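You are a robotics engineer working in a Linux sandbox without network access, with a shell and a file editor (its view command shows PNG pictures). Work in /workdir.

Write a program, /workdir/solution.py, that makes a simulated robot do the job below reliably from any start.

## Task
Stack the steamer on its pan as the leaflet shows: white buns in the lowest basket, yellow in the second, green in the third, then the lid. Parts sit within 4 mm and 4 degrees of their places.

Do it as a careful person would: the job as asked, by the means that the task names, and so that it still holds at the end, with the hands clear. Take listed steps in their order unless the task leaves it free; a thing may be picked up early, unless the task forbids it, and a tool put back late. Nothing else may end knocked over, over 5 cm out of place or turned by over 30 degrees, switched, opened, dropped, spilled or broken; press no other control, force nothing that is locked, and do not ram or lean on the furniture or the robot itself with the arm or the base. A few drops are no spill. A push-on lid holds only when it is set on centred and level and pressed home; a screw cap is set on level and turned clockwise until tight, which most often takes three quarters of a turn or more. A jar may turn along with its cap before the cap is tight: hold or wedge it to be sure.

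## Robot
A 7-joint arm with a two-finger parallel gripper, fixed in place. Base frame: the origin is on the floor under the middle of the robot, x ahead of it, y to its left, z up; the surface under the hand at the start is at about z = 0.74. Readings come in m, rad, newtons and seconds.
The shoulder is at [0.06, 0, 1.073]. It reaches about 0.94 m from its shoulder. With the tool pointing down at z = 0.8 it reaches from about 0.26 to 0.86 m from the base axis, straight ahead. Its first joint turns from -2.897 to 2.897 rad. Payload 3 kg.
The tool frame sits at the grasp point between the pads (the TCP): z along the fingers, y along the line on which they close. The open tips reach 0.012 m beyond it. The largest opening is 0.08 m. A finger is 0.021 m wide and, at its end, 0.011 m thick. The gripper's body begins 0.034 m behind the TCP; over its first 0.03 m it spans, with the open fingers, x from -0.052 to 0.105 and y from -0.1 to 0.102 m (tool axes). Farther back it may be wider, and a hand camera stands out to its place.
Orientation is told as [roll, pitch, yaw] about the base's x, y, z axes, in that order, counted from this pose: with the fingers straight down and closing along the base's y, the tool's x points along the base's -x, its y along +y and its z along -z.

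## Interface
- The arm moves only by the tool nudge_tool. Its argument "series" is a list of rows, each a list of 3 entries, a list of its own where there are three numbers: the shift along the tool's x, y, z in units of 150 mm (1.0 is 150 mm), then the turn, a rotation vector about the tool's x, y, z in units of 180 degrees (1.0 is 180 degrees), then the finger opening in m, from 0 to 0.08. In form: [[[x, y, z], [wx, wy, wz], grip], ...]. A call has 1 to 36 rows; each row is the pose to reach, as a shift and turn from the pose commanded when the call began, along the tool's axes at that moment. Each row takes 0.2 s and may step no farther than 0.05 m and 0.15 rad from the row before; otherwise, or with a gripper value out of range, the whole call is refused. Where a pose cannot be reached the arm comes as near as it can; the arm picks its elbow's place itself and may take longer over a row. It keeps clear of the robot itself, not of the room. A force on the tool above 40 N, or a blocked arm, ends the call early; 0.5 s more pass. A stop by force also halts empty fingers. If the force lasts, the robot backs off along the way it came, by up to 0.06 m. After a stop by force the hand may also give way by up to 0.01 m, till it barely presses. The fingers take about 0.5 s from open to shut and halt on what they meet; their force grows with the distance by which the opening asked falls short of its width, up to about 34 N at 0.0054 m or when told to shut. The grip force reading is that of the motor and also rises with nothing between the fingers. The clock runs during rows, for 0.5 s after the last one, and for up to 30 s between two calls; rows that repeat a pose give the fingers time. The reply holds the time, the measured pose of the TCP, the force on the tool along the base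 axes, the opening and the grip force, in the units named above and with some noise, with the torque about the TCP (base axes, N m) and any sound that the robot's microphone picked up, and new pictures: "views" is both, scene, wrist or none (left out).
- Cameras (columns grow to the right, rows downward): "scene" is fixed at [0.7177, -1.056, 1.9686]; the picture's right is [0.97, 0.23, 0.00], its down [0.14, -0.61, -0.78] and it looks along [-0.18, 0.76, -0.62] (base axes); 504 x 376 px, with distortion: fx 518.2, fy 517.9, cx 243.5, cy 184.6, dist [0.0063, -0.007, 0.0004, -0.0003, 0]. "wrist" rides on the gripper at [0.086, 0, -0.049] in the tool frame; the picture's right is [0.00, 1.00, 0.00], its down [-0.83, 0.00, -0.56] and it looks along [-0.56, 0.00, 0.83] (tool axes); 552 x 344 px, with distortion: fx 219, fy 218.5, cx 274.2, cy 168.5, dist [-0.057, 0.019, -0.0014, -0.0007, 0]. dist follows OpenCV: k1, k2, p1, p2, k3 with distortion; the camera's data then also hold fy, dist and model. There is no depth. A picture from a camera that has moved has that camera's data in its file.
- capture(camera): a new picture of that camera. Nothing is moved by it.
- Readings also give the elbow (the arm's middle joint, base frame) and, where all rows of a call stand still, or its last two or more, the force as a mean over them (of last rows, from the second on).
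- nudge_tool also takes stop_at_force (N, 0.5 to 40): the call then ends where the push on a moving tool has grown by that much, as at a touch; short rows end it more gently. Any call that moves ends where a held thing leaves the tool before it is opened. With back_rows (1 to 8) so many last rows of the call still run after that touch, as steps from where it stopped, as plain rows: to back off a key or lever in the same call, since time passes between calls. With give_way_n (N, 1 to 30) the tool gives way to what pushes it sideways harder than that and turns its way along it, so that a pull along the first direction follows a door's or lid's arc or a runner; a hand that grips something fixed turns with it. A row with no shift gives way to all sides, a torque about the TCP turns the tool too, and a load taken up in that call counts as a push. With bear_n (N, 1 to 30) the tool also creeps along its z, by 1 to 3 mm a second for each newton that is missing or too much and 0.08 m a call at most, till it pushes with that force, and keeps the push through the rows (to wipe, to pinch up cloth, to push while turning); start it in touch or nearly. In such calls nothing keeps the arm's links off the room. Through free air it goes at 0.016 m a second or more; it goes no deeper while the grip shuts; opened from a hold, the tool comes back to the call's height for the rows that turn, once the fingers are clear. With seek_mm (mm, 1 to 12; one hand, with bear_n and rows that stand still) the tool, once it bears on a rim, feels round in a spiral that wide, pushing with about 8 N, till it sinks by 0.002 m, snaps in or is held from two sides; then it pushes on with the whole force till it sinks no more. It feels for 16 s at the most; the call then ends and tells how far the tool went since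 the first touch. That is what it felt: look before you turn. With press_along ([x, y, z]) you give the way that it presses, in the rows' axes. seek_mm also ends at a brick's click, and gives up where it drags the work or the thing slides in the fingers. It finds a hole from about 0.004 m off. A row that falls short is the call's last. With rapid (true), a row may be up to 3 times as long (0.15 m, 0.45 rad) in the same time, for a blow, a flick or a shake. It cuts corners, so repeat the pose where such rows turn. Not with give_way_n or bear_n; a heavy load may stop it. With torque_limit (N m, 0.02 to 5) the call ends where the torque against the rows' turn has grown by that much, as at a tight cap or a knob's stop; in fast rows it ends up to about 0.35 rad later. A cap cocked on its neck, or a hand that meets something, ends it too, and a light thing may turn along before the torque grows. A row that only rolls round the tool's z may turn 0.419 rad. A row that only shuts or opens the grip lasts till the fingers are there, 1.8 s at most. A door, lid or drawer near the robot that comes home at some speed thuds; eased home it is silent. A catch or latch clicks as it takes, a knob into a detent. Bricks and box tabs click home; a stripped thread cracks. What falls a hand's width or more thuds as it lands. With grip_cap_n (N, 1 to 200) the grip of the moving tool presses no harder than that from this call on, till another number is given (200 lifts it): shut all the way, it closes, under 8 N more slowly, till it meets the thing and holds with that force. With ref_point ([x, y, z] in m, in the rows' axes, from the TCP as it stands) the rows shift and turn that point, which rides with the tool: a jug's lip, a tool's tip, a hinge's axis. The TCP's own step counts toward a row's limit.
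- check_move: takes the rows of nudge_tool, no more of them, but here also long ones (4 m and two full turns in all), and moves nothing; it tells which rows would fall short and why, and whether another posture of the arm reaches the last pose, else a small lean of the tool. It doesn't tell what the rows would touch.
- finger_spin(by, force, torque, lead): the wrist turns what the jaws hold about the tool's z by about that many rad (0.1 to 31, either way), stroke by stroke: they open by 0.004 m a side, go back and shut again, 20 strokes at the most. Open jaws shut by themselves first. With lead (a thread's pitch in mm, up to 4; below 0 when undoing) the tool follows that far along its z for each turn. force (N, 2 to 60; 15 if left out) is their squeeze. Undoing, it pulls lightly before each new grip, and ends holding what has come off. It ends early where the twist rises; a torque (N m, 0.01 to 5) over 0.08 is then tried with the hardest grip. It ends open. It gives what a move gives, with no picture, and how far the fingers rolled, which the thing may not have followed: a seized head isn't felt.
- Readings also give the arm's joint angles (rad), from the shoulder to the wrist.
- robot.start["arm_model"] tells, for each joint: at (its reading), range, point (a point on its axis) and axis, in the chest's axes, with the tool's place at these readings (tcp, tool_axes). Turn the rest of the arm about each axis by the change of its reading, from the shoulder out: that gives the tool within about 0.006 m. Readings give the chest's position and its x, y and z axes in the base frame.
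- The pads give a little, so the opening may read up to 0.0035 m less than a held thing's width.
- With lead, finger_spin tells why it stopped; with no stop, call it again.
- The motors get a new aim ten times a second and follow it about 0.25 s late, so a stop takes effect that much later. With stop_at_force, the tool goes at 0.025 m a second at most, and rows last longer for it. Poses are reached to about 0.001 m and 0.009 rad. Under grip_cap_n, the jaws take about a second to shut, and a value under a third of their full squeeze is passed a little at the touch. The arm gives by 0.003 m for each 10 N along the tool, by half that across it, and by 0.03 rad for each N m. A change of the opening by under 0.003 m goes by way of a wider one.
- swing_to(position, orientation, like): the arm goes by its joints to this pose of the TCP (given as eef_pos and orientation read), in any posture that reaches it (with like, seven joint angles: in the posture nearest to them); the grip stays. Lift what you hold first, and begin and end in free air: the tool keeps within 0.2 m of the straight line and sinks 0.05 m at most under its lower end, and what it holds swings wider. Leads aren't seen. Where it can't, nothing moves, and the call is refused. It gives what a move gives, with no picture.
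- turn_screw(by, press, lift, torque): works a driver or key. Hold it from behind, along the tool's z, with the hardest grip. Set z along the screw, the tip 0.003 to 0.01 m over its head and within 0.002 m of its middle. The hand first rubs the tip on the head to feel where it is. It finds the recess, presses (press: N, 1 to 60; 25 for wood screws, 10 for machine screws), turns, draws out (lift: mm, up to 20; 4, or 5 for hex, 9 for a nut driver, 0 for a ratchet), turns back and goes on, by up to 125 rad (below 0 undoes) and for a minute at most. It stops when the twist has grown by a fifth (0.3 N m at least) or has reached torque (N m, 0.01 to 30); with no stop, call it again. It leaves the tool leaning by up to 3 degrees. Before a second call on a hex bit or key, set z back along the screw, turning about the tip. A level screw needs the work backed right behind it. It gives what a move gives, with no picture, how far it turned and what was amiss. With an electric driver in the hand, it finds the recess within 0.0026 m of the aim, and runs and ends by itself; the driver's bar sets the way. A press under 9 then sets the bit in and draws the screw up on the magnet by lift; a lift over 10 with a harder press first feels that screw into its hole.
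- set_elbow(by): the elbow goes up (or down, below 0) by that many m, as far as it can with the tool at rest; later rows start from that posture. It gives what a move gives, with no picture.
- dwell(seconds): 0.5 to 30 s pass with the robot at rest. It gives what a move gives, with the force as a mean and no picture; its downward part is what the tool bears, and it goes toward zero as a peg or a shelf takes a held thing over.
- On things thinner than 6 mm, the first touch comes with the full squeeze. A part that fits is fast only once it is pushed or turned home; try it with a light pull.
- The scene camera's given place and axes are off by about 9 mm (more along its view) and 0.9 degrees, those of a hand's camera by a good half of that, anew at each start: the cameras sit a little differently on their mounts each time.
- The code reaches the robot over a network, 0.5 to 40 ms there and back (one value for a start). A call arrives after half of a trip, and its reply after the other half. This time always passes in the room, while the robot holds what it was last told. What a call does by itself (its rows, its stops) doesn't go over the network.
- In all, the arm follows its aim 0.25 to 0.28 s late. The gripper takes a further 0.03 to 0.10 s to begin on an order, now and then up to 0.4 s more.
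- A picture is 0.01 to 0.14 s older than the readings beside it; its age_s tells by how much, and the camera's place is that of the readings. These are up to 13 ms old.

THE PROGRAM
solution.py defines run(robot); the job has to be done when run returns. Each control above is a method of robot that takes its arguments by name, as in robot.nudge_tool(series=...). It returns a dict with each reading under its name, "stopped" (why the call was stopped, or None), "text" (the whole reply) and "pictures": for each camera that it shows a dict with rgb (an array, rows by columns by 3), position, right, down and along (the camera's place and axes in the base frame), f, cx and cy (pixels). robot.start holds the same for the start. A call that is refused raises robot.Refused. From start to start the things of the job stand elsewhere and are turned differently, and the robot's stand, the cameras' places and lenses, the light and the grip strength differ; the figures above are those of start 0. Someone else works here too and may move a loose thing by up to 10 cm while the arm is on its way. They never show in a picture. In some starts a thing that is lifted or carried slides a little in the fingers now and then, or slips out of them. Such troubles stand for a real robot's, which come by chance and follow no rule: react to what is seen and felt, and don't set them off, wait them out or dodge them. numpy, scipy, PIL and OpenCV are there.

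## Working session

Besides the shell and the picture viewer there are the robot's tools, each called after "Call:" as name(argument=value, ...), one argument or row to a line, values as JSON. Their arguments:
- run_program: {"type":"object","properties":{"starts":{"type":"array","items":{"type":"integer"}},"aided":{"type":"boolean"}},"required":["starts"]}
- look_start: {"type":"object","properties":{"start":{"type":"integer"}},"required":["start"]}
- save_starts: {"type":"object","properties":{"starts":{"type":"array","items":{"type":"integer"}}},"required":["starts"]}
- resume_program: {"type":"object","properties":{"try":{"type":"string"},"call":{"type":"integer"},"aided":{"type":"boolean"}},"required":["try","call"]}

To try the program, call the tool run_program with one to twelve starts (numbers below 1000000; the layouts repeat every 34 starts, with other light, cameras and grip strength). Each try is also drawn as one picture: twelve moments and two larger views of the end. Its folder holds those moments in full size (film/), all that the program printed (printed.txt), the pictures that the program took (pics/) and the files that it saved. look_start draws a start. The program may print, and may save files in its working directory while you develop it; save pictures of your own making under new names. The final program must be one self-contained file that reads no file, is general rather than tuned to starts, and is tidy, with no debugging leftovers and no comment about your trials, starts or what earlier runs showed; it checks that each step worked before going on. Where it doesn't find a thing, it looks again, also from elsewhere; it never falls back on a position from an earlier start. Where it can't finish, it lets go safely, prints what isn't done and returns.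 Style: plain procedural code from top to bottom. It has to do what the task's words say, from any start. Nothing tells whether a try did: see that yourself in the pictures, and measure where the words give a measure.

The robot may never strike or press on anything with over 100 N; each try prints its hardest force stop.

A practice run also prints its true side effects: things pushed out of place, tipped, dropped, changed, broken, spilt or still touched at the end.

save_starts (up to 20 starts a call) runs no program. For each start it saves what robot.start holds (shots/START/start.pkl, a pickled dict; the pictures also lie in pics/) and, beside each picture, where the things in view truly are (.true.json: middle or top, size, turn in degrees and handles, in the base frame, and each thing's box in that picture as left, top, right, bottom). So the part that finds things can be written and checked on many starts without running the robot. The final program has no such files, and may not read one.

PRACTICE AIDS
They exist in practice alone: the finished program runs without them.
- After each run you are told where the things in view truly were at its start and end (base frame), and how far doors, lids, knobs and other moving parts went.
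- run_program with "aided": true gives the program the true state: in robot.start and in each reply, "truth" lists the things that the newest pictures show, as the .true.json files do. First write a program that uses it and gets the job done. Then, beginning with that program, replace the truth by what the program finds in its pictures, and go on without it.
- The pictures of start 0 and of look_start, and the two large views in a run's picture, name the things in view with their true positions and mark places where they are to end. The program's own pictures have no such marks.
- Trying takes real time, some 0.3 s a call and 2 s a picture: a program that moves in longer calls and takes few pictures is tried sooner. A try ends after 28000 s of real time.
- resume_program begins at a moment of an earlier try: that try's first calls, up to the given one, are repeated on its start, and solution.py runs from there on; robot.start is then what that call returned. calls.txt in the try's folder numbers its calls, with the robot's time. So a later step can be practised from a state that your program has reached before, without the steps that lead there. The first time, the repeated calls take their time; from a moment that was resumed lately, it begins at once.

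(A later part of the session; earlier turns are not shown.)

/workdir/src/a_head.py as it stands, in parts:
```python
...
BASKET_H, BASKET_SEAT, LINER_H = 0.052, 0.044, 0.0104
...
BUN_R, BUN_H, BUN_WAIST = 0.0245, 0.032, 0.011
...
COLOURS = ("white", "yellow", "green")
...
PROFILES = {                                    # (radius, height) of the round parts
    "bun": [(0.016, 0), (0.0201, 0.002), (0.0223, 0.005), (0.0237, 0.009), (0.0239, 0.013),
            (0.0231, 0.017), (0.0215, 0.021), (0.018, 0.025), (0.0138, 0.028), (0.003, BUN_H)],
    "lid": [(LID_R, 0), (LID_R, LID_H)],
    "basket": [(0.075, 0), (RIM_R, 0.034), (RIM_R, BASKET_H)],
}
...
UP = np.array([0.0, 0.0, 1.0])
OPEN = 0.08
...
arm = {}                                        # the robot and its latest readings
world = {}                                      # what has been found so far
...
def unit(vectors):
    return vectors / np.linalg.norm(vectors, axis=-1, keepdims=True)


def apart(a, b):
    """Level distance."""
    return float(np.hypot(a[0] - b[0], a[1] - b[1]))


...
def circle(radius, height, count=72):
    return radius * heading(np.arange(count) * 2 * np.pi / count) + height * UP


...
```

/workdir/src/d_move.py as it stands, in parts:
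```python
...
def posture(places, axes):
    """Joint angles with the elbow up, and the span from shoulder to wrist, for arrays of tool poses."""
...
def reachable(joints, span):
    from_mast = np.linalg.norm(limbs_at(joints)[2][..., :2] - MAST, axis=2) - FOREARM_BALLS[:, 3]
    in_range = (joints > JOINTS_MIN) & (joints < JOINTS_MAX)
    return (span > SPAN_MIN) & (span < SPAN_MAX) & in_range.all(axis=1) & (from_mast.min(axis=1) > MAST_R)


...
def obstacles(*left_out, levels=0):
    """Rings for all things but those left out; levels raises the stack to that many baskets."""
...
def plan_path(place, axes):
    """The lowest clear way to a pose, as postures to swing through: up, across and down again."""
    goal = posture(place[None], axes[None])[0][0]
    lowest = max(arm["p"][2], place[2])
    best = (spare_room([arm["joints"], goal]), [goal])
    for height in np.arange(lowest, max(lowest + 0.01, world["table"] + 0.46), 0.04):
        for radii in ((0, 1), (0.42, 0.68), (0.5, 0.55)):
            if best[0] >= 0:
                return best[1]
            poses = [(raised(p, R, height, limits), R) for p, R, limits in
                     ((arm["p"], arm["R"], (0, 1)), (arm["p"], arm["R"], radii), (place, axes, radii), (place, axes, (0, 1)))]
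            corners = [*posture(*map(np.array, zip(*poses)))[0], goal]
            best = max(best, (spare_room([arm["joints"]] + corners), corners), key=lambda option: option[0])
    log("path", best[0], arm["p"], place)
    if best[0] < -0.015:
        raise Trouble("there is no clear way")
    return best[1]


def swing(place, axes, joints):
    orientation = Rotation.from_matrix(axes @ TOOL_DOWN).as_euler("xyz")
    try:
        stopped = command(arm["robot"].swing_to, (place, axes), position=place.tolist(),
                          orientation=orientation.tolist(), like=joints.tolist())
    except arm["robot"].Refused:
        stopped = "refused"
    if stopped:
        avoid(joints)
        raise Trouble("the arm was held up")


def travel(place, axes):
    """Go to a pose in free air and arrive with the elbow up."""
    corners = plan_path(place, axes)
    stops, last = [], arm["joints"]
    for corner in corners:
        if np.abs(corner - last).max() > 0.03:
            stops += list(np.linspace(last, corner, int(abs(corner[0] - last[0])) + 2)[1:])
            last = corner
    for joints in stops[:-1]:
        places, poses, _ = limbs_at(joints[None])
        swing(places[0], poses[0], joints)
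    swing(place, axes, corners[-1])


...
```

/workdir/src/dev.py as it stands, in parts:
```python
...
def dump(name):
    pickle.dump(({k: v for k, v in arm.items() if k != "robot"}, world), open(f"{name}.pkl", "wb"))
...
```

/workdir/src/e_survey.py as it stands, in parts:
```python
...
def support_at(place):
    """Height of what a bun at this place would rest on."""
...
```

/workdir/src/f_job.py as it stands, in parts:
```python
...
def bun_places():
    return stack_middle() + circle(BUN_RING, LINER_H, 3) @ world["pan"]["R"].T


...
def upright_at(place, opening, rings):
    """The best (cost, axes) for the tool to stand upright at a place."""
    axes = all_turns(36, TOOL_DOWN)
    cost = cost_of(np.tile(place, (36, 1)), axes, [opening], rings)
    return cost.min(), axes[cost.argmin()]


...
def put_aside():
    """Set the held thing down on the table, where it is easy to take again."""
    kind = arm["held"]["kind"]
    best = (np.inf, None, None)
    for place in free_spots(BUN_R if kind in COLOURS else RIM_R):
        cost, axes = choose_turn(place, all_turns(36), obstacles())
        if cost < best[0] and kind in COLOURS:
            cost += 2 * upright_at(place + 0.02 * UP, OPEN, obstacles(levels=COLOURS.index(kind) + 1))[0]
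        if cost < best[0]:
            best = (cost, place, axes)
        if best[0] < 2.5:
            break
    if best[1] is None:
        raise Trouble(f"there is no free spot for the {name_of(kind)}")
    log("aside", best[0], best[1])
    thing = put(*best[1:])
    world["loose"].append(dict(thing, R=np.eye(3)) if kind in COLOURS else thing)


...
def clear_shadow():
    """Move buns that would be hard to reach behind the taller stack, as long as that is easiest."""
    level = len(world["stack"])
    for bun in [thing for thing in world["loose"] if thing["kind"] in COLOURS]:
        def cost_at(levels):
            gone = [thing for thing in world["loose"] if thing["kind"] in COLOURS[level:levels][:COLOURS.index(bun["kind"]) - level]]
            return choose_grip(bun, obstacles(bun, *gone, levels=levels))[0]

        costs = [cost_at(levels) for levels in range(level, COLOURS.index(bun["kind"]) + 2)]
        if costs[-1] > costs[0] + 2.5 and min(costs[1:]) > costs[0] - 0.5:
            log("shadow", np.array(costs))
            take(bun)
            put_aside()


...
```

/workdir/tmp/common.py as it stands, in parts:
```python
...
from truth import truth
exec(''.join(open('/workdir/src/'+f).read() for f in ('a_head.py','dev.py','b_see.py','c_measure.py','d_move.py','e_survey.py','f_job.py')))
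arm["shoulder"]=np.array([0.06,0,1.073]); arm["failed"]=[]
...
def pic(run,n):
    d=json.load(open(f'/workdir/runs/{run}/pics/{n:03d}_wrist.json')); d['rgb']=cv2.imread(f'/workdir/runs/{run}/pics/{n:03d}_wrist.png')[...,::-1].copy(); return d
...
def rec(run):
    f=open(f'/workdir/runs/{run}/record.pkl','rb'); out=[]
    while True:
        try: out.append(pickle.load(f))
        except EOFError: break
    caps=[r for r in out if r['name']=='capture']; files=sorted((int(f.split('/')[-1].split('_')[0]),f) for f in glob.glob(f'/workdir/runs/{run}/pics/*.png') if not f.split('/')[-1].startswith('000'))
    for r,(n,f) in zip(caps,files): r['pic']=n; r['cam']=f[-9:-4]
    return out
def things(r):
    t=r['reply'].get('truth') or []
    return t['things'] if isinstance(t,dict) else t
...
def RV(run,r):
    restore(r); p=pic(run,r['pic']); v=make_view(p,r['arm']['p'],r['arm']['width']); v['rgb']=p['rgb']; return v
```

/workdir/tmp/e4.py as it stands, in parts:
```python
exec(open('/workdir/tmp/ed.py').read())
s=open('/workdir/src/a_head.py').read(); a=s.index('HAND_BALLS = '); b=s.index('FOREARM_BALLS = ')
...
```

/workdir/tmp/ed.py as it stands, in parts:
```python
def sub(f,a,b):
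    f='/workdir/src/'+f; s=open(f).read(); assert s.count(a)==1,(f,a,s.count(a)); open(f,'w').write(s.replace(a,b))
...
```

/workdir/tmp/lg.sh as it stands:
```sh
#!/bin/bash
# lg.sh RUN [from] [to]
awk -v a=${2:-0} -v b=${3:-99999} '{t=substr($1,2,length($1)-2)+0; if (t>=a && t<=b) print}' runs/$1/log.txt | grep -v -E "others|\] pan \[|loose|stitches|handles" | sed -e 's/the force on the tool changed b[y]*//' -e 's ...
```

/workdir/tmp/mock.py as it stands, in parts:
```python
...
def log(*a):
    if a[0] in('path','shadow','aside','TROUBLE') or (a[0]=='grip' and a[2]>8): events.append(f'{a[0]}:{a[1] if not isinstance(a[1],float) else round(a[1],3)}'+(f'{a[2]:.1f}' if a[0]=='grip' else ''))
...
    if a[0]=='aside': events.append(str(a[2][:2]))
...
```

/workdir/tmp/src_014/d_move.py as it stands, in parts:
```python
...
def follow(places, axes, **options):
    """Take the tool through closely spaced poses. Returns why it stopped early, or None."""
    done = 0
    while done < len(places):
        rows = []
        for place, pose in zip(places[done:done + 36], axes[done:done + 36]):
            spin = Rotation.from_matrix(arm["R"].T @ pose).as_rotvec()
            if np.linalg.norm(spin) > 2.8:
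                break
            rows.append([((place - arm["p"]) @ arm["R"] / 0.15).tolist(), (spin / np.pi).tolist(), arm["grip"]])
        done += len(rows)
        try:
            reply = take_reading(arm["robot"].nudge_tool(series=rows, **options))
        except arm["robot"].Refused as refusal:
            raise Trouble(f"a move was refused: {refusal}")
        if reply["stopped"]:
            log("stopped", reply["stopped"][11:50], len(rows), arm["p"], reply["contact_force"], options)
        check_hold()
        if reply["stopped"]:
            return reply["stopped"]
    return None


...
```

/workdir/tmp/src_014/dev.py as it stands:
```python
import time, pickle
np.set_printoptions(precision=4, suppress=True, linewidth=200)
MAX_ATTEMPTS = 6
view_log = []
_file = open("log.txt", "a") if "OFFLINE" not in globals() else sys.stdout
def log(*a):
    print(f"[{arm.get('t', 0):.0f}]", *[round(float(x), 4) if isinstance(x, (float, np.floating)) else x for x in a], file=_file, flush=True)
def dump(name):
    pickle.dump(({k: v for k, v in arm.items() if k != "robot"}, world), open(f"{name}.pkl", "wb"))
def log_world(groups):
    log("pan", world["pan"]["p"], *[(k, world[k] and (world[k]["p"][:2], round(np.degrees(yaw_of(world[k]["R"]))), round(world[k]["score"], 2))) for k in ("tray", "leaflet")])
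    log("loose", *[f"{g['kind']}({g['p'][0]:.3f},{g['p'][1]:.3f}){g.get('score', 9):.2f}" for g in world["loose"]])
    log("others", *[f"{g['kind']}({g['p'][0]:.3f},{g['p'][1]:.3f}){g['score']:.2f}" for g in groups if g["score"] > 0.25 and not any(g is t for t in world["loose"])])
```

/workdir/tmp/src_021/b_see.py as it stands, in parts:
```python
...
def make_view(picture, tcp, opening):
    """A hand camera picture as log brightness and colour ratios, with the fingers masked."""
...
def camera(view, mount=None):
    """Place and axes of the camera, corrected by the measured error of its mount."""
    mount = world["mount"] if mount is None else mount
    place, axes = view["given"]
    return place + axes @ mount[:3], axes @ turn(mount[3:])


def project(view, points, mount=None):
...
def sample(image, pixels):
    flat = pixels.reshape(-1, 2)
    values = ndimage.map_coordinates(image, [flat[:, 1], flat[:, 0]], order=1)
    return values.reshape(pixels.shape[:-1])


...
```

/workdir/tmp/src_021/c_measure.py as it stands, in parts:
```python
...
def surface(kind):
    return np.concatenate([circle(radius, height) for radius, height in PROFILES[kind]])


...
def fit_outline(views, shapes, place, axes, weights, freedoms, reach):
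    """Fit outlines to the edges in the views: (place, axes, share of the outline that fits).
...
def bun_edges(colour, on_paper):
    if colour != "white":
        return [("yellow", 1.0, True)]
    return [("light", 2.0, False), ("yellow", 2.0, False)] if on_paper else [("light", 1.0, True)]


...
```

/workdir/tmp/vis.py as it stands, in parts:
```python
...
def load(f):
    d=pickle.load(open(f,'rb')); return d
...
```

```bash
cd /workdir && cat > tmp/e1.py <<'E'
exec(open('/workdir/tmp/ed.py').read())
sub('d_move.py','''            corners = [*posture(*map(np.array, zip(*poses)))[0], goal]
''','''            joints, span = posture(*map(np.array, zip(*poses)))
            corners = [*joints[reachable(joints, span)], goal]
''')
sub('d_move.py','int(abs(corner[0] - last[0])) + 2','int(np.abs(corner - last)[:6].max()) + 2')
sub('d_move.py','''    except arm["robot"].Refused:
''','''    except arm["robot"].Refused as refusal:
        log("REFUSED", refusal, joints)
''')
sub('f_job.py','min(costs[1:]) > costs[0] - 0.5','min(costs[1:]) > costs[0] + 0.3')
sub('f_job.py','''            cost += 2 * upright_at(place + 0.02 * UP, OPEN, obstacles(levels=COLOURS.index(kind) + 1))[0]
''','''            cost += 2 * min(upright_at(place + 0.02 * UP, OPEN, obstacles(levels=COLOURS.index(kind) + 1))[0], 10)
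''')
E
python3 tmp/e1.py; cat tmp/mock.py; cat tmp/t15.py; cat tmp/mm.py
```

```text
__name__='x'; exec(open('tmp/t5.py').read())
import collections
class Robot:
    class Refused(Exception): pass
    def reply(s,stopped=None):
        return dict(t=s.t,eef_pos=s.p,orientation=Rotation.from_matrix(s.R@TOOL_DOWN).as_euler('xyz'),grip_width=s.w,stopped=stopped,contact_force=0,text='',**{'joint angles':posture(s.p[None],s.R[None])[0][0]})
    def swing_to(s,position,orientation,like):
        s.p=np.array(position); s.R=Rotation.from_euler('xyz',orientation).as_matrix()@TOOL_DOWN; s.t+=1; s.n+=1; return s.reply()
    def nudge_tool(s,series,stop_at_force=None,grip_cap_n=None):
        d,w,g=series[-1]; s.p=s.p+s.R@np.array(d)*.15; s.R=s.R@turn(np.array(w)*np.pi); s.t+=1; s.n+=1
        if g>0: s.w=g
        elif not arm['held']: s.w=openings_for(s.kind)[3]
        if stop_at_force==2: s.p=s.p+.0065*UP; return s.reply('touch')
        return s.reply()
events=[]
def log(*a):
    if a[0] in('path','shadow','aside','TROUBLE') or (a[0]=='grip' and a[2]>8): events.append(f'{a[0]}:{a[1] if not isinstance(a[1],float) else round(a[1],3)}'+(f'{a[2]:.1f}' if a[0]=='grip' else ''))
    if a[0]=='path' and a[1]<-.005: events.append(f'{a[2:]} {arm["held"] and arm["held"]["kind"]}')
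    if a[0]=='aside': events.append(str(a[2][:2]))
    if a[0]=='put cost' and a[1]>1.8: events.append(f'{a[1]:.1f}')
dump=lambda n:None; Recorder=lambda r:r; photo=lambda:None; check_rim=measure_held=lambda v:None
def measure_again(t,v,r): robot.kind=t['kind']
measure_basket=lambda v,g,least=0:g[0]
read_stitches=lambda v,p,a:a
measure_lid=lambda v,p,a,f,r:(p,a)
measure_pan=lambda v,p,r:p
read_handles=lambda v,p:world['pan']['R']
inspect_buns=lambda:find_top_basket()
_find_basket=find_basket
def find_basket(b):
    R=b['R']; _find_basket(b); b['R']=R
_find_lid=find_lid
def find_lid(b):
    R=b['R']; _find_lid(b); b['R']=R
def view_from(azimuth,radius):
    axes = tool_axes(azimuth, 0.33); place = arm["shoulder"] * [1, 1, 0] + radius * heading(azimuth) + (world["table"] + 0.43) * UP
    travel(pull_in_reach(place, axes), axes)
def survey(offset):
    if world['pan'] is None:
        setup(S); pan=world['pan']
        if not world['leaflet']: world['leaflet']={'p':pan['p']+0.345*pan['R'][:,0],'R':pan['R']}
    world['area']=world['area'] or [t['p'][:2] for t in world['loose']]
    sweep(offset)
for S in map(int,sys.argv[1:]):
    d=pickle.load(open(f'shots/{S%34}/start.pkl','rb')); robot=Robot(); robot.start=d; robot.t=robot.n=0; robot.w=.08; events=[]; t0=time.time()
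    import io,contextlib
    with contextlib.redirect_stdout(io.StringIO()) as o: run(robot)
    print(S,o.getvalue().splitlines()[-1][:11],robot.n,f'{time.time()-t0:.0f}s',*events,flush=True)
    pickle.dump(({k:v for k,v in arm.items() if k!='robot'},world),open(f'tmp/mock{S}.pkl','wb'))
exec(open('tmp/common.py').read())
for run in ('016_start0','016_start1','016_start4','016_start9','016_start31','016_start21'):
    R=rec(run); from collections import Counter
    c={}
    for r in R:
        if r['name']=='capture':
            k='/'.join(x for x in r['by'] if x not in('photo','build','call'))
            c.setdefault(k,[]).append(r['n'])
    print(run,len(R),{k:v for k,v in c.items() if 'bun' in k and 'view_from' not in k})
exec(open('tmp/common.py').read())
ims=[];C={}
for a in sys.argv[1:]:
    d,n=a.split(':'); R=C.setdefault(d,None) or rec(d); C[d]=R; r=[r for r in R if r['n']==int(n)][0]
    im=cv2.imread(f'runs/{d}/pics/{r["pic"]:03d}_{r["cam"]}.png'); im=cv2.resize(im,(552,344)); cv2.putText(im,a,(5,20),0,0.6,(0,0,255),2); ims.append(im)
c=2 if len(ims)<=4 else 3
while len(ims)%c: ims.append(ims[0]*0)
cv2.imwrite('tmp/a.png',np.vstack([np.hstack(ims[i:i+c]) for i in range(0,len(ims),c)]))
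```

```bash
cd /workdir && cat > tmp/ds.py <<'E'
exec(open('/workdir/tmp/common.py').read())
import os
def dataset(runs):
    out=[]
    for run in runs:
        if not os.path.exists(f'/workdir/runs/{run}/record.pkl'): continue
        for r in rec(run):
            if r['name']!='capture' or r.get('cam')!='wrist' or 'photo' not in r['by']: continue
            by=r['by']; held=r['arm']['held']
            T=[t for t in things(r) if t['name'].endswith('bun')]
            if not T: continue
            if 'find_top_basket' in by or ('inspect_buns' in by and 'look_at' in by): kind='inspect'
            elif by[1]=='grip' and ('add_bun' in by or 'clear_shadow' in by): kind='grip'
            elif by[1] in('take','put') and held and held['kind'] in COLOURS: kind=by[1]
            else: continue
            out.append((run,kind,r,T))
    return out
if __name__=='__main__':
    import collections
    D=dataset(sorted(d.split('/')[-1] for d in glob.glob('/workdir/runs/02[12]_*')+glob.glob('/workdir/runs/016_*')))
    c=collections.defaultdict(list)
    for run,kind,r,T in D: c[run,kind].append(r['n'])
    for k,v in c.items(): print(k,v)
E
python3 tmp/ds.py
```

```text
('016_start0', 'take') [71, 99, 124]
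('016_start0', 'put') [74, 102, 127]
('016_start0', 'inspect') [84, 112, 138]
('016_start1', 'take') [68, 116, 140, 165]
('016_start1', 'put') [72, 78, 120, 143, 167, 171]
('016_start1', 'inspect') [74, 89, 128, 155, 169, 186]
('016_start21', 'inspect') [83, 115, 147, 177, 209]
('016_start31', 'take') [65, 95, 117, 142, 223]
('016_start31', 'put') [69, 73, 97, 120, 145, 149, 159, 163, 173, 177, 188, 226]
('016_start31', 'inspect') [71, 81, 107, 131, 147, 161, 175, 198, 235]
('016_start4', 'take') [71, 99, 121, 142]
('016_start4', 'put') [75, 102, 123, 146]
('016_start4', 'inspect') [88, 111, 132]
('016_start9', 'take') [76, 106, 139]
('016_start9', 'put') [80, 110, 114, 142]
('016_start9', 'inspect') [91, 112, 127, 150]
('021_start0', 'take') [153, 180, 208, 236, 258]
('021_start0', 'put') [157, 184, 211, 238, 260]
('021_start0', 'inspect') [195, 224, 250, 272, 276, 280]
('021_start31', 'take') [88, 115, 139, 163]
('021_start31', 'put') [92, 118, 143, 167]
('021_start31', 'inspect') [104, 127, 175, 179, 183, 187, 191]
('021_start36', 'take') [66, 96, 118]
('021_start36', 'put') [70, 99, 120]
('021_start36', 'inspect') [84, 108, 130, 134, 138, 142, 146, 150]
('021_start38', 'take') [154, 186, 215]
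('021_start38', 'put') [158, 189, 217]
('021_start38', 'inspect') [170, 203, 227, 231]
('021_start46', 'take') [67, 89, 112]
('021_start46', 'put') [71, 92, 114]
('021_start46', 'inspect') [79, 104, 122, 126, 130, 134, 138, 142]
('021_start55', 'take') [76, 101, 134, 164, 189]
('021_start55', 'put') [80, 105, 137, 166, 191]
('021_start55', 'inspect') [119, 149, 180, 203, 207, 211, 215, 219, 223]
('022_start0', 'inspect') [66, 111, 134, 154, 158, 194, 218, 243, 265, 269, 318, 342, 366, 370]
('022_start0', 'grip') [70, 91, 115, 136, 198, 222, 224, 246, 297, 299, 321, 323, 346]
('022_start0', 'take') [76, 97, 121, 142, 204, 230, 252, 305, 329, 352]
('022_start0', 'put') [80, 101, 124, 144, 208, 233, 255, 308, 332, 356]
('022_start31', 'grip') [31, 33]
('022_start31', 'take') [39]
('022_start36', 'inspect') [296, 322, 347, 359, 379, 401, 405, 412, 415, 467, 491, 503, 528, 540, 562, 564, 571, 575, 615, 619, 659, 661, 730, 734, 786, 832, 855, 880, 884]
('022_start36', 'grip') [300, 302, 326, 328, 361, 381, 383, 470, 472, 507, 509, 542, 544, 790, 792, 812, 835, 837, 859, 861]
('022_start36', 'take') [308, 334, 367, 389, 478, 515, 550, 798, 818, 843, 867]
('022_start36', 'put') [312, 337, 369, 391, 481, 518, 552, 802, 822, 845, 870]
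('022_start38', 'grip') [58, 82, 103, 105, 156, 179, 181, 201, 203, 225, 227]
('022_start38', 'take') [64, 88, 111, 162, 187, 209, 233]
('022_start38', 'put') [68, 91, 113, 165, 189, 211]
('022_start38', 'inspect') [78, 101, 123, 127, 175, 199, 221, 223]
('022_start46', 'grip') [58, 82, 103, 105, 154, 178, 180, 207, 211, 240, 242, 265, 267, 290, 292, 343, 367, 369, 390, 392]
('022_start46', 'take') [64, 88, 111, 160, 217, 248, 273, 298, 349, 375, 398]
('022_start46', 'put') [68, 91, 113, 164, 252, 276, 301, 353, 377, 400]
('022_start46', 'inspect') [78, 101, 123, 125, 174, 191, 224, 286, 311, 313, 363, 387, 410, 412]
('022_start55', 'inspect') [72, 98, 123, 145, 147, 197, 209, 232, 256, 258, 294, 320, 345, 369, 372]
('022_start55', 'grip') [76, 78, 102, 104, 125, 127, 175, 177, 212, 235, 237, 298, 300, 324, 326, 348, 350]
('022_start55', 'take') [84, 110, 133, 183, 218, 243, 306, 332, 356]
('022_start55', 'put') [88, 113, 135, 187, 222, 246, 310, 335, 359]
```

```bash
cd /workdir && cat > tmp/crop.py <<'E'
exec(open('tmp/common.py').read())
ims=[];C={}
Z=float(sys.argv[1]); x0,y0,x1,y1=map(int,sys.argv[2].split(','))
for a in sys.argv[3:]:
    d,n=a.split(':'); R=C.setdefault(d,None) or rec(d); C[d]=R; r=[r for r in R if r['n']==int(n)][0]
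    im=cv2.imread(f'runs/{d}/pics/{r["pic"]:03d}_{r["cam"]}.png')[y0:y1,x0:x1]; im=cv2.resize(im,None,fx=Z,fy=Z,interpolation=cv2.INTER_CUBIC); cv2.putText(im,a,(5,20),0,0.6,(0,0,255),2); ims.append(im)
c=2 if len(ims)<=4 else 3
while len(ims)%c: ims.append(ims[0]*0)
cv2.imwrite('tmp/a.png',np.vstack([np.hstack(ims[i:i+c]) for i in range(0,len(ims),c)]))
E
python3 tmp/crop.py 1.7 125,0,425,280 022_start0:154 022_start36:412 022_start38:123 022_start46:123 022_start55:145 021_start31:175
```

```text
(no output)
```

View /workdir/tmp/a.png

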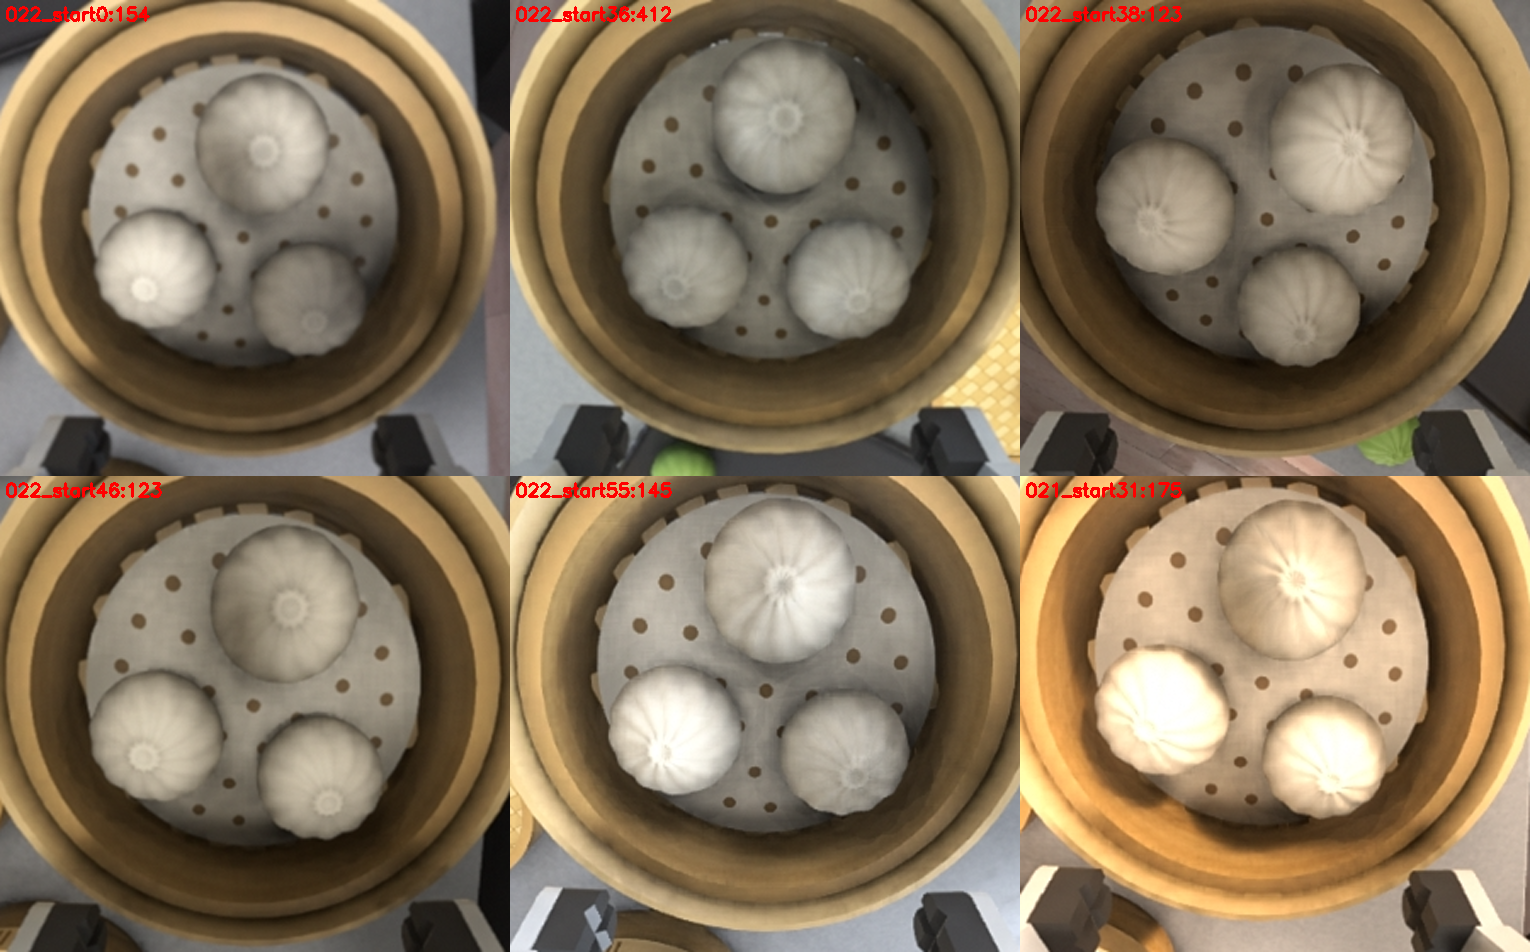

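```bash
cd /workdir && cat > tmp/t25.py <<'E'
__name__='x'; exec(open('/workdir/tmp/ds.py').read())
prof=np.array(PROFILES['bun']); s=np.r_[0,np.cumsum(np.linalg.norm(np.diff(prof,axis=0),axis=1))]
ss=np.linspace(s[-1],s[3],60); rr=np.interp(ss,s,prof[:,0]); hh=np.interp(ss,s,prof[:,1])
S=np.array([circle(r,h,360) for r,h in zip(rr,hh)])
ims=[]
for run,n in (('022_start55',145),('022_start38',123),('022_start46',311),('022_start55',369)):
    r=[r for r in rec(run) if r['n']==n][0]; v=RV(run,r)
    top=world['stack'][-1]['p']
    for t in things(r):
        if t['name'].endswith('bun') and apart(t['centre'],top)<.06 and t['centre'][2]>top[2]:
            p=np.r_[t['centre'][:2],top[2]+LINER_H]
            U=sample(v['light'],project(v,p+S))
            D=U-ndimage.gaussian_filter1d(U,15,axis=1,mode='wrap')
            F=np.abs(np.fft.rfft(D,axis=1))
            print(run,t['name'],t['centre'],t.get('yaw'),np.argsort(-(F[5:40,6:40]**2).sum(0))[:3]+6)
            ims.append(np.clip(128+D*900,0,255).astype(np.uint8))
im=np.vstack([np.hstack(ims[i:i+3]) for i in range(0,12,3)])
cv2.imwrite('tmp/a.png',cv2.resize(im,None,fx=1.4,fy=2.5))
print(np.c_[rr,hh][::6])
E
python3 tmp/t25.py
```

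```text
022_start55 white bun [0.364, 0.393, 0.828] 126.0 [11 10  9]
022_start55 white bun [0.303, 0.379, 0.828] -21.0 [12 11 13]
022_start55 white bun [0.346, 0.333, 0.828] 15.0 [12 11 13]
022_start38 white bun [0.291, 0.421, 0.828] -142.0 [12 13 11]
022_start38 white bun [0.258, 0.365, 0.828] -3.0 [12 11 13]
022_start38 white bun [0.321, 0.366, 0.828] 102.0 [12 11 10]
022_start46 yellow bun [0.23, 0.423, 0.872] 119.0 [12 11 13]
022_start46 yellow bun [0.265, 0.37, 0.872] -50.0 [12 10 13]
022_start46 yellow bun [0.202, 0.365, 0.872] 166.0 [12 13 11]
022_start55 green bun [0.304, 0.378, 0.916] -162.0 [12 10 11]
022_start55 green bun [0.365, 0.394, 0.916] -14.0 [12 11 13]
022_start55 green bun [0.347, 0.333, 0.916] 34.0 [11 12 10]
[[0.003  0.032 ]
 [0.0063 0.0308]
 [0.0096 0.0296]
 [0.0128 0.0284]
 [0.0158 0.0266]
 [0.0185 0.0244]
 [0.0208 0.0218]
 [0.0224 0.0187]
 [0.0234 0.0154]
 [0.0238 0.0119]]
```

View /workdir/tmp/a.png

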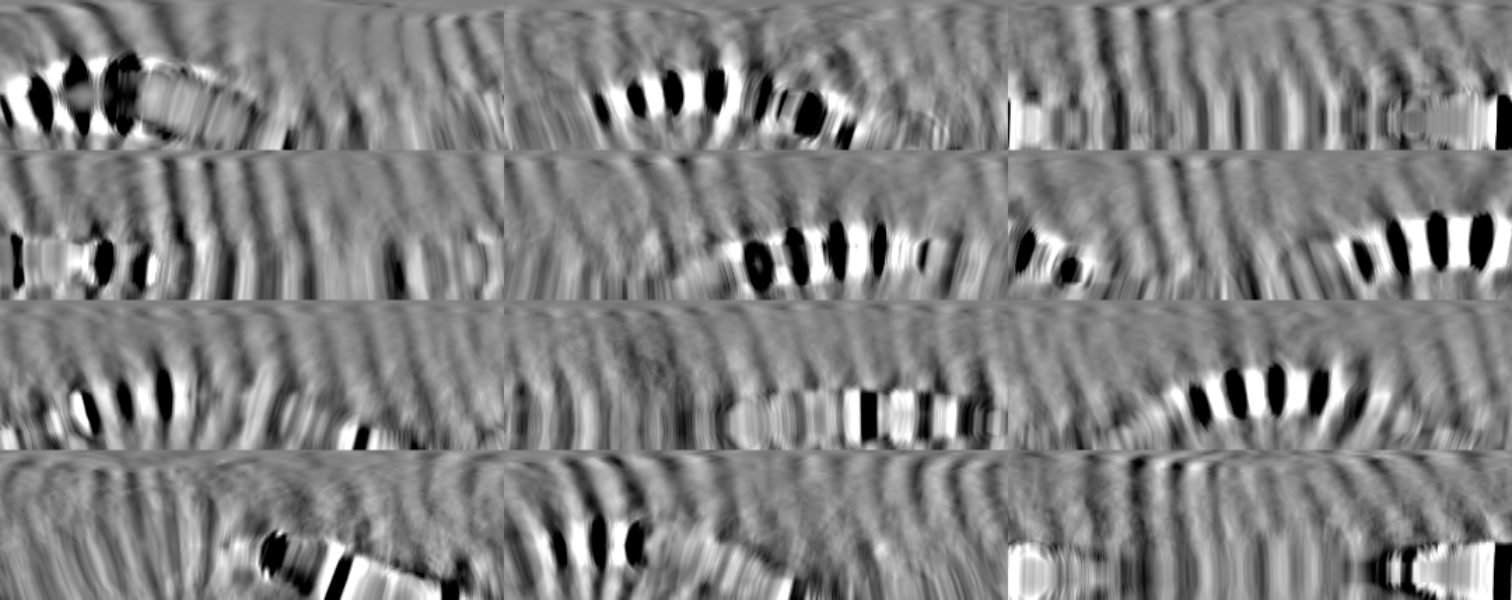

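```bash
cd /workdir && nproc && cat > tmp/mkds.py <<'E'
__name__='x'; exec(open('/workdir/tmp/ds.py').read())
GOOD={'start36':[-0.002,0.0003,-0.0026,0.0019,0.0008,-0.0084],'start55':[-0.0008,-0.0014,0.0039,-0.0161,0.003,-0.015]}
items=[]
runs=sorted(d.split('/')[-1] for p in sys.argv[2:] for d in glob.glob(f'/workdir/runs/{p}_*'))
for run,kind,r,T in dataset(runs):
    v=RV(run,r)
    if run<'023' and run[4:] in GOOD: world['mount']=np.array(GOOD[run[4:]])
    base=dict(run=run,n=r['n'],kind=kind,pic=r['pic'],tcp=r['arm']['p'],width=r['arm']['width'],mount=world['mount'].copy(),table=world['table'])
    P=[(t['name'].split()[0],np.array(t['centre'])-BUN_H/2*UP,t.get('tilt',0)) for t in T]
    if kind=='inspect':
        top=world['stack'][-1]; 
        if apart(camera(v)[0],top['p'])>.2: continue
        col=COLOURS[len(world['stack'])-1]
        buns=[np.r_[p[:2],top['p'][2]+LINER_H] for c,p,tl in P if apart(p,top['p'])<.06 and abs(p[2]-top['p'][2]-LINER_H)<.004]
        items.append(dict(base,colour=col,buns=buns,top=(top['p'].copy(),top['R'].copy()),goals=bun_places()))
    elif kind=='grip':
        tip=r['arm']['p']; c,p,tl=min(P,key=lambda x:apart(x[1],tip))
        if apart(p,tip)>.05: continue
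        z=support_at(p)
        if abs(z-p[2])>.004: continue
        p[2]=z
        items.append(dict(base,colour=c,buns=[p],paper=z>world['table']+.008,tray=z>world['table']+.002))
    else:
        h=arm['held']; p0=arm['p']+arm['R']@h['p']; c,p,tl=min(P,key=lambda x:np.linalg.norm(x[1]-p0))
        if np.linalg.norm(p-p0)>.015: continue
        items.append(dict(base,kind='held',colour=c,buns=[p],axes=arm['R']@h['R'],tool=arm['R'].copy(),tilt=tl,guess=p0))
pickle.dump(items,open(sys.argv[1],'wb'))
import collections; print(collections.Counter((i['kind'],i['colour']) for i in items))
E
python3 tmp/mkds.py tmp/ds1.pkl 016 021 022
cat > tmp/bench.py <<'E'
exec(open('/workdir/tmp/common.py').read())
import collections, multiprocessing
def IV(it):
    world.update(mount=it['mount'],table=it['table']); p=pic(it['run'],it['pic']); v=make_view(p,it['tcp'],it['width']); v['rgb']=p['rgb']; return v
def freedoms_of(it,v,p):
    if it['kind']!='held': return np.eye(6)[:2]
    y=it['tool'][:,1]; across=unit(np.cross(y,p+BUN_WAIST*it['axes'][:,2]-camera(v)[0])); return np.array([[*across,0,0,0],[*y,0,0,0]])
def cases(it,v):
    rng=np.random.default_rng(it['n'])
    for p in it['buns']:
        F=freedoms_of(it,v,p); reach={'held':.006,'grip':.012,'inspect':.018}[it['kind']]
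        yield p,p+rng.uniform(-.6,.6,2)*reach@F[:,:3],F,reach
    if it['kind']=='inspect':
        for g in np.r_[it['goals'],2*it['goals'].mean(0)-it['goals']]:
            if all(apart(g,p)>.03 for p in it['buns']): yield None,g,np.eye(6)[:2],.018
def label(it): return (it['kind']+('/paper' if it.get('paper') else '/tray' if it.get('tray') else ''),it['colour'])
def one(it):
    v=IV(it); out=[]
    for p,start,F,reach in cases(it,v):
        q,s=METHOD(it,v,start,F,reach)
        out.append((label(it),it['run'],it['n'],None if p is None else 1000*F[:,:3]@(q-p),np.atleast_1d(s),q))
    return out
def bench(files,only=None,show=3):
    items=[i for f in files for i in pickle.load(open(f,'rb')) if only is None or only(i)]
    t0=time.time()
    with multiprocessing.Pool(4) as pool: res=[x for o in pool.map(one,items) for x in o]
    G=collections.defaultdict(list)
    for r in res: G[r[0],r[3] is None].append(r)
    for (lab,neg),rs in sorted(G.items()):
        S=np.array([r[4] for r in rs])
        if neg: print('   NEG',lab,len(rs),'score med',np.median(S,0).round(2),'max',S.max(0).round(2),[(r[1],r[2]) for r in sorted(rs,key=lambda r:-r[4][0])[:2]]); continue
        E=np.array([r[3] for r in rs]); N=np.linalg.norm(E,axis=1)
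        print(lab,len(rs),'bias',np.median(E,0).round(1),'err 50/90/max',np.percentile(N,[50,90,100]).round(1),'score min',S.min(0).round(2),'med',np.median(S,0).round(2),[(r[1],r[2],round(float(np.linalg.norm(r[3])),1)) for r in sorted(rs,key=lambda r:-np.linalg.norm(r[3]))[:show] if np.linalg.norm(r[3])>2])
    print(f'{time.time()-t0:.0f}s'); return res
E
cat > tmp/b0.py <<'E'
exec(open('/workdir/tmp/bench.py').read())
def METHOD(it,v,start,F,reach):
    q,_,s=fit_outline([v],[surface('bun')],start,it.get('axes',np.eye(3)),bun_edges(it['colour'],it['kind']!='grip' or it['paper']),F,reach); return q,s
bench(['tmp/ds1.pkl'])
E
OMP_NUM_THREADS=1 python3 tmp/b0.py
```

```text
2
Counter({('held', 'white'): 126, ('inspect', 'white'): 99, ('inspect', 'yellow'): 35, ('held', 'yellow'): 34, ('grip', 'yellow'): 31, ('held', 'green'): 29, ('grip', 'white'): 25, ('grip', 'green'): 25, ('inspect', 'green'): 18})
('grip', 'green') 21 bias [-0.7 -0.6] err 50/90/max [1.3 1.8 2.2] score min [0.79] med [0.99] [('022_start36', 835, 2.2)]
('grip', 'white') 14 bias [-0.3  0.1] err 50/90/max [0.8 1.4 1.7] score min [0.83] med [0.98] []
('grip', 'yellow') 16 bias [-0.7 -0.4] err 50/90/max [1.3 3.5 6.8] score min [0.32] med [0.86] [('022_start46', 207, 6.8), ('022_start46', 211, 4.6), ('022_start38', 201, 2.4)]
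('grip/paper', 'white') 1 bias [ 0.1 -1.5] err 50/90/max [1.5 1.5 1.5] score min [0.75] med [0.75] []
('grip/tray', 'green') 4 bias [ 0.4 -1.3] err 50/90/max [1.7 2.8 3.1] score min [0.49] med [0.61] [('022_start36', 792, 3.1), ('022_start36', 790, 2.1)]
('grip/tray', 'white') 10 bias [-0.6 -0.1] err 50/90/max [1.4 1.7 2.3] score min [0.62] med [0.85] [('022_start36', 381, 2.3)]
('grip/tray', 'yellow') 15 bias [-0.1 -1.4] err 50/90/max [1.7 2.7 3.1] score min [0.4] med [0.71] [('022_start0', 246, 3.1), ('022_start36', 507, 2.9), ('022_start36', 470, 2.5)]
('held', 'green') 29 bias [0.5 0.3] err 50/90/max [1.  1.5 6.9] score min [0.29] med [0.71] [('022_start0', 356, 6.9)]
('held', 'white') 126 bias [ 1. -0.] err 50/90/max [1.1 1.6 2. ] score min [0.4] med [0.71] [('016_start31', 188, 2.0)]
('held', 'yellow') 34 bias [0.6 0.4] err 50/90/max [0.9 1.9 4.7] score min [0.28] med [0.68] [('022_start46', 217, 4.7), ('022_start0', 230, 2.1)]
('inspect', 'green') 36 bias [-0.2  0.1] err 50/90/max [0.6 0.9 1.3] score min [0.54] med [0.77] []
   NEG ('inspect', 'green') 72 score med [0.] max [0.26] [('022_start55', 294), ('022_start0', 318)]
('inspect', 'white') 204 bias [ 0.  -0.2] err 50/90/max [0.8 2.1 8.9] score min [0.28] med [0.72] [('021_start31', 175, 8.9), ('021_start0', 272, 7.1), ('016_start4', 132, 6.4)]
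   NEG ('inspect', 'white') 390 score med [0.4] max [0.6] [('016_start1', 186), ('016_start21', 177)]
('inspect', 'yellow') 75 bias [-0.3 -0.1] err 50/90/max [0.6 1.1 1.9] score min [0.39] med [0.67] []
   NEG ('inspect', 'yellow') 135 score med [0.15] max [0.32] [('022_start0', 243), ('022_start36', 540)]
39s
```

```bash
cd /workdir && python3 tmp/crop.py 2 150,60,400,300 022_start46:207 022_start46:211 022_start46:217 022_start0:246 022_start36:507 022_start36:792 022_start0:356 022_start0:230 022_start38:233; tmp/lg.sh 022_start46 230 380
```

```text
[236] #129 grip basket 1.6126 [0.0726 0.0144 0.039 ] -78.75 0.0 0.036
[238] #131 seen basket [0.0239 0.584 0.7399] moved [0.0005 0.0002 0.0003] [1]
[245] #134 closed 0.0113 [ 0.0001 -0.0002 -0.0005]
[248] #137 held basket [ 0.0006 -0.0004 0.0002] [-0.028 -0.2734 0.2183] [1]
[252] #140 held basket [ 0.0001 -0.0001 0.0001] [ 0.0184 -0.0037 0.0407] [1]
[259] #144 stopped stopped in row 4: as much as was asked; the commanded pos [0.303 0.405 0.8854] [0.2, 0.1, -0.8] 2
[259] #144 touch [-0.0006 0.0003 0.0011]
[268] #150 placed basket [-0.0005 0.0009 -0.0002] 
[268] #150 grip yellow 5.4477 [ 0.0059 -0.001 0.022 ] -10.0 0.0 0.066
[274] #154 seen yellow [0.38 0.419 0.7439] moved [ 0.0017 -0.0002 0. ] [1]
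[281] #157 closed 0.047 [ 0.0002 -0.0002 -0.0006]
[285] #160 held yellow [-0.0002 -0.0003 0.0001] [1]
[285] #160 put cost 1.4327
[290] #164 rim [-0.0019 0.0006 0. ] 0.6818
[290] #164 held yellow [0.0007 0.0001 0.0003] [1]
[298] #168 stopped stopped in row 6: as much as was asked; the commanded pos [0.2305 0.4168 0.8779] [-0.7, 0.7, -0.5] 2
[298] #168 touch [ 0.0004 -0.0001 -0.0002]
[305] #174 inspect yellow 0.0005 [1]
[305] #174 grip yellow 4.5768 [-0. -0.006 0.022] -90.0 0.0 0.066
[310] #178 seen yellow [0.418 0.583 0.7439] moved [ 0.0022 -0.0013 0. ] [1]
[310] #178 grip yellow 4.4031 [0. 0.0071 0.0213] -90.0 5.7296 0.066
[312] #180 seen yellow [0.418 0.583 0.7439] moved [1]
[320] #183 closed 0.0458 [ 0.0006 -0.0002 -0. ]
[325] #187 stopped stopped in row 6: the held thing left the tool; the commanded pose is now the measured one [0.4172 0.5896 0.8353] [0.3, 0.4, -0.9] 
[325] #187 TROUBLE the yellow bun slipped out
[332] #191 inspect yellow 0.0006 [1]
[345] #205 pan [0.2324 0.3855 0.7399] ('tray', (array([0.4624, 0.5005]), 0, 0.98)) ('leaflet', (array([0.2774, 0.7255]), 90, 0.84))
[345] #205 grip yellow 5.9119 [-0.0024 0.0066 0.0213] -70.0 5.7296 0.055
[357] #207 seen yellow [0.415 0.672 0.7399] moved [ 0.0006 -0.0038 0. ] [1]
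[357] #207 grip yellow 5.6003 [-0.0052 -0.0062 0.0206] 50.0 11.4592 0.066
[364] #211 seen yellow [0.415 0.672 0.7399] moved [1]
[371] #214 closed 0.0472 [-0.0002 0.0003 0.0002]
[375] #217 held yellow [ 0.0004 0. -0.0003] [1]
[375] #217 put cost 1.7905
[377] #220 stopped the held thing left the tool; the commanded pose is now the measured one [0.4097 0.6656 0.9417] [0.0, -0.4, -0.3] None
[377] #220 TROUBLE the yellow bun slipped out
```

View /workdir/tmp/a.png

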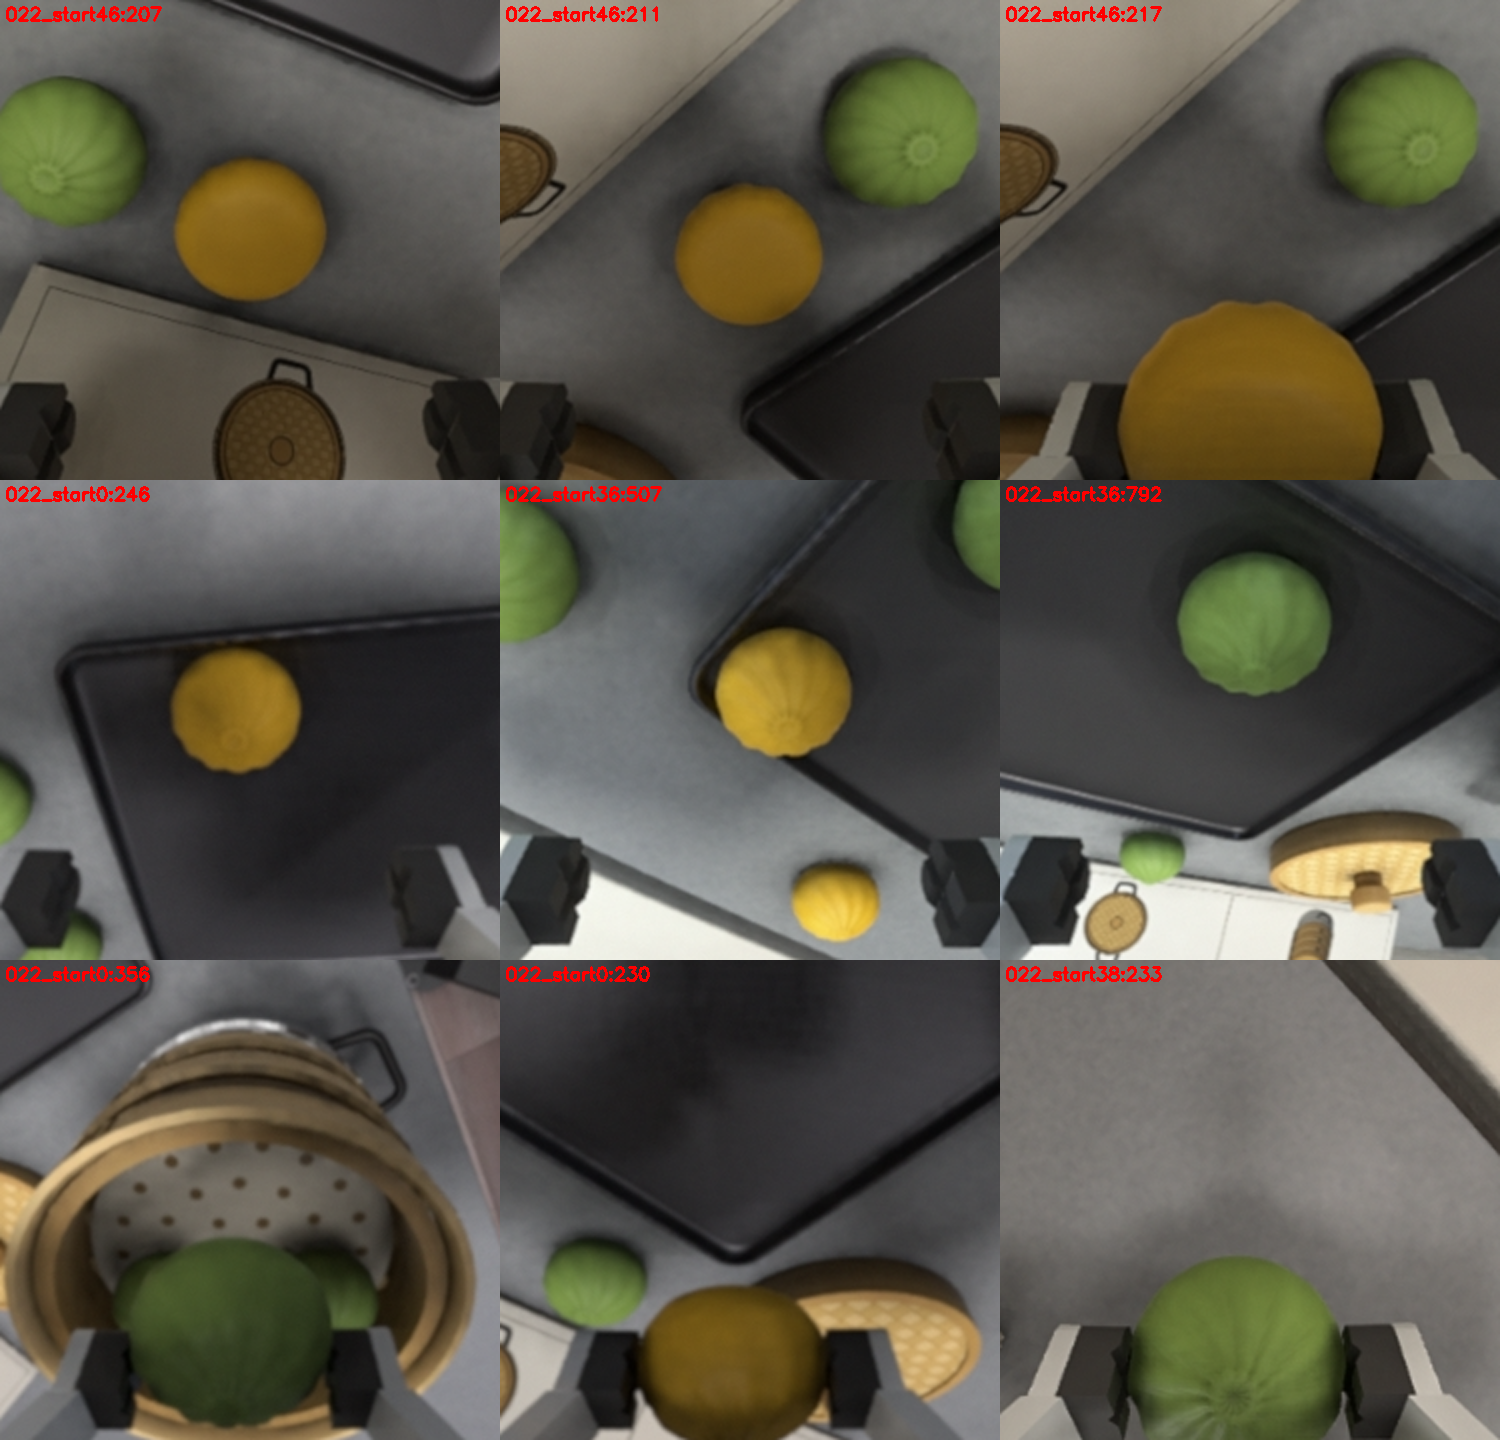

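```bash
cd /workdir && grep -H "slipped out" runs/*/log.txt | cut -c1-120; grep -H "left the tool" runs/*/log.txt | cut -c1-200; cat > tmp/t26.py <<'E'
exec(open('/workdir/tmp/common.py').read())
import os
for d in sorted(glob.glob('runs/*/record.pkl')):
    run=d.split('/')[1]; seen=set()
    for r in rec(run):
        if r['name']=='capture' and not r['arm']['held']:
            for t in things(r):
                if t.get('tilt',0)>3 and ('bun' in t['name'] or 'basket' in t['name'] or 'lid' in t['name']):
                    k=(t['name'],tuple(np.round(t['centre'],2)))
                    if k not in seen: seen.add(k); print(run,r['n'],{a:b for a,b in t.items() if a not in('box',)})
E
python3 tmp/t26.py
```

```text
runs/014_start0/log.txt:[574] TROUBLE the yellow bun slipped out
runs/014_start31/log.txt:[120] TROUBLE the white bun slipped out
runs/014_start31/log.txt:[422] TROUBLE the yellow bun slipped out
runs/021_start0/log.txt:[106] #48 TROUBLE the basket slipped out
runs/022_start36/log.txt:[196] #108 TROUBLE the basket slipped out
runs/022_start46/log.txt:[325] #187 TROUBLE the yellow bun slipped out
runs/022_start46/log.txt:[377] #220 TROUBLE the yellow bun slipped out
runs/014_start0/log.txt:[565] stopped row 11: the held thing left the tool; t 17 [0.2627 0.574  0.9586] [1.0, -1.0, -0.6] {}
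runs/014_start31/log.txt:[120] stopped row 7: the held thing left the tool; th 7 [ 0.6808 -0.0174  0.8368] [-0.9, -0.3, 0.3] {}
runs/014_start31/log.txt:[422] stopped row 7: the held thing left the tool; th 7 [ 0.9318 -0.1168  0.8304] [-0.1, 0.4, 1.0] {}
runs/021_start0/log.txt:[107] #51 stopped stopped in row 2: the held thing left the tool; the commanded pose is now the measured one [0.1295 0.5393 0.9132] [0.4, -0.6, 1.2] None
runs/022_start36/log.txt:[196] #108 stopped stopped in row 6: the held thing left the tool; the commanded pose is now the measured one [0.1164 0.443  0.8504] [-0.1, -0.4, -0.3] None
runs/022_start46/log.txt:[325] #187 stopped stopped in row 6: the held thing left the tool; the commanded pose is now the measured one [0.4172 0.5896 0.8353] [0.3, 0.4, -0.9] None
runs/022_start46/log.txt:[377] #220 stopped the held thing left the tool; the commanded pose is now the measured one [0.4097 0.6656 0.9417] [0.0, -0.4, -0.3] None
022_start46 191 {'name': 'yellow bun', 'centre': [0.415, 0.672, 0.756], 'size': [0.049, 0.049, 0.032], 'yaw': -76.0, 'tilt': 180, 'foot_top_z': [0.74, 0.772]}
022_start46 224 {'name': 'yellow bun', 'centre': [0.372, 0.49, 0.764], 'size': [0.049, 0.049, 0.032], 'yaw': 129.0, 'tilt': 15, 'foot_top_z': [0.74, 0.788]}
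```

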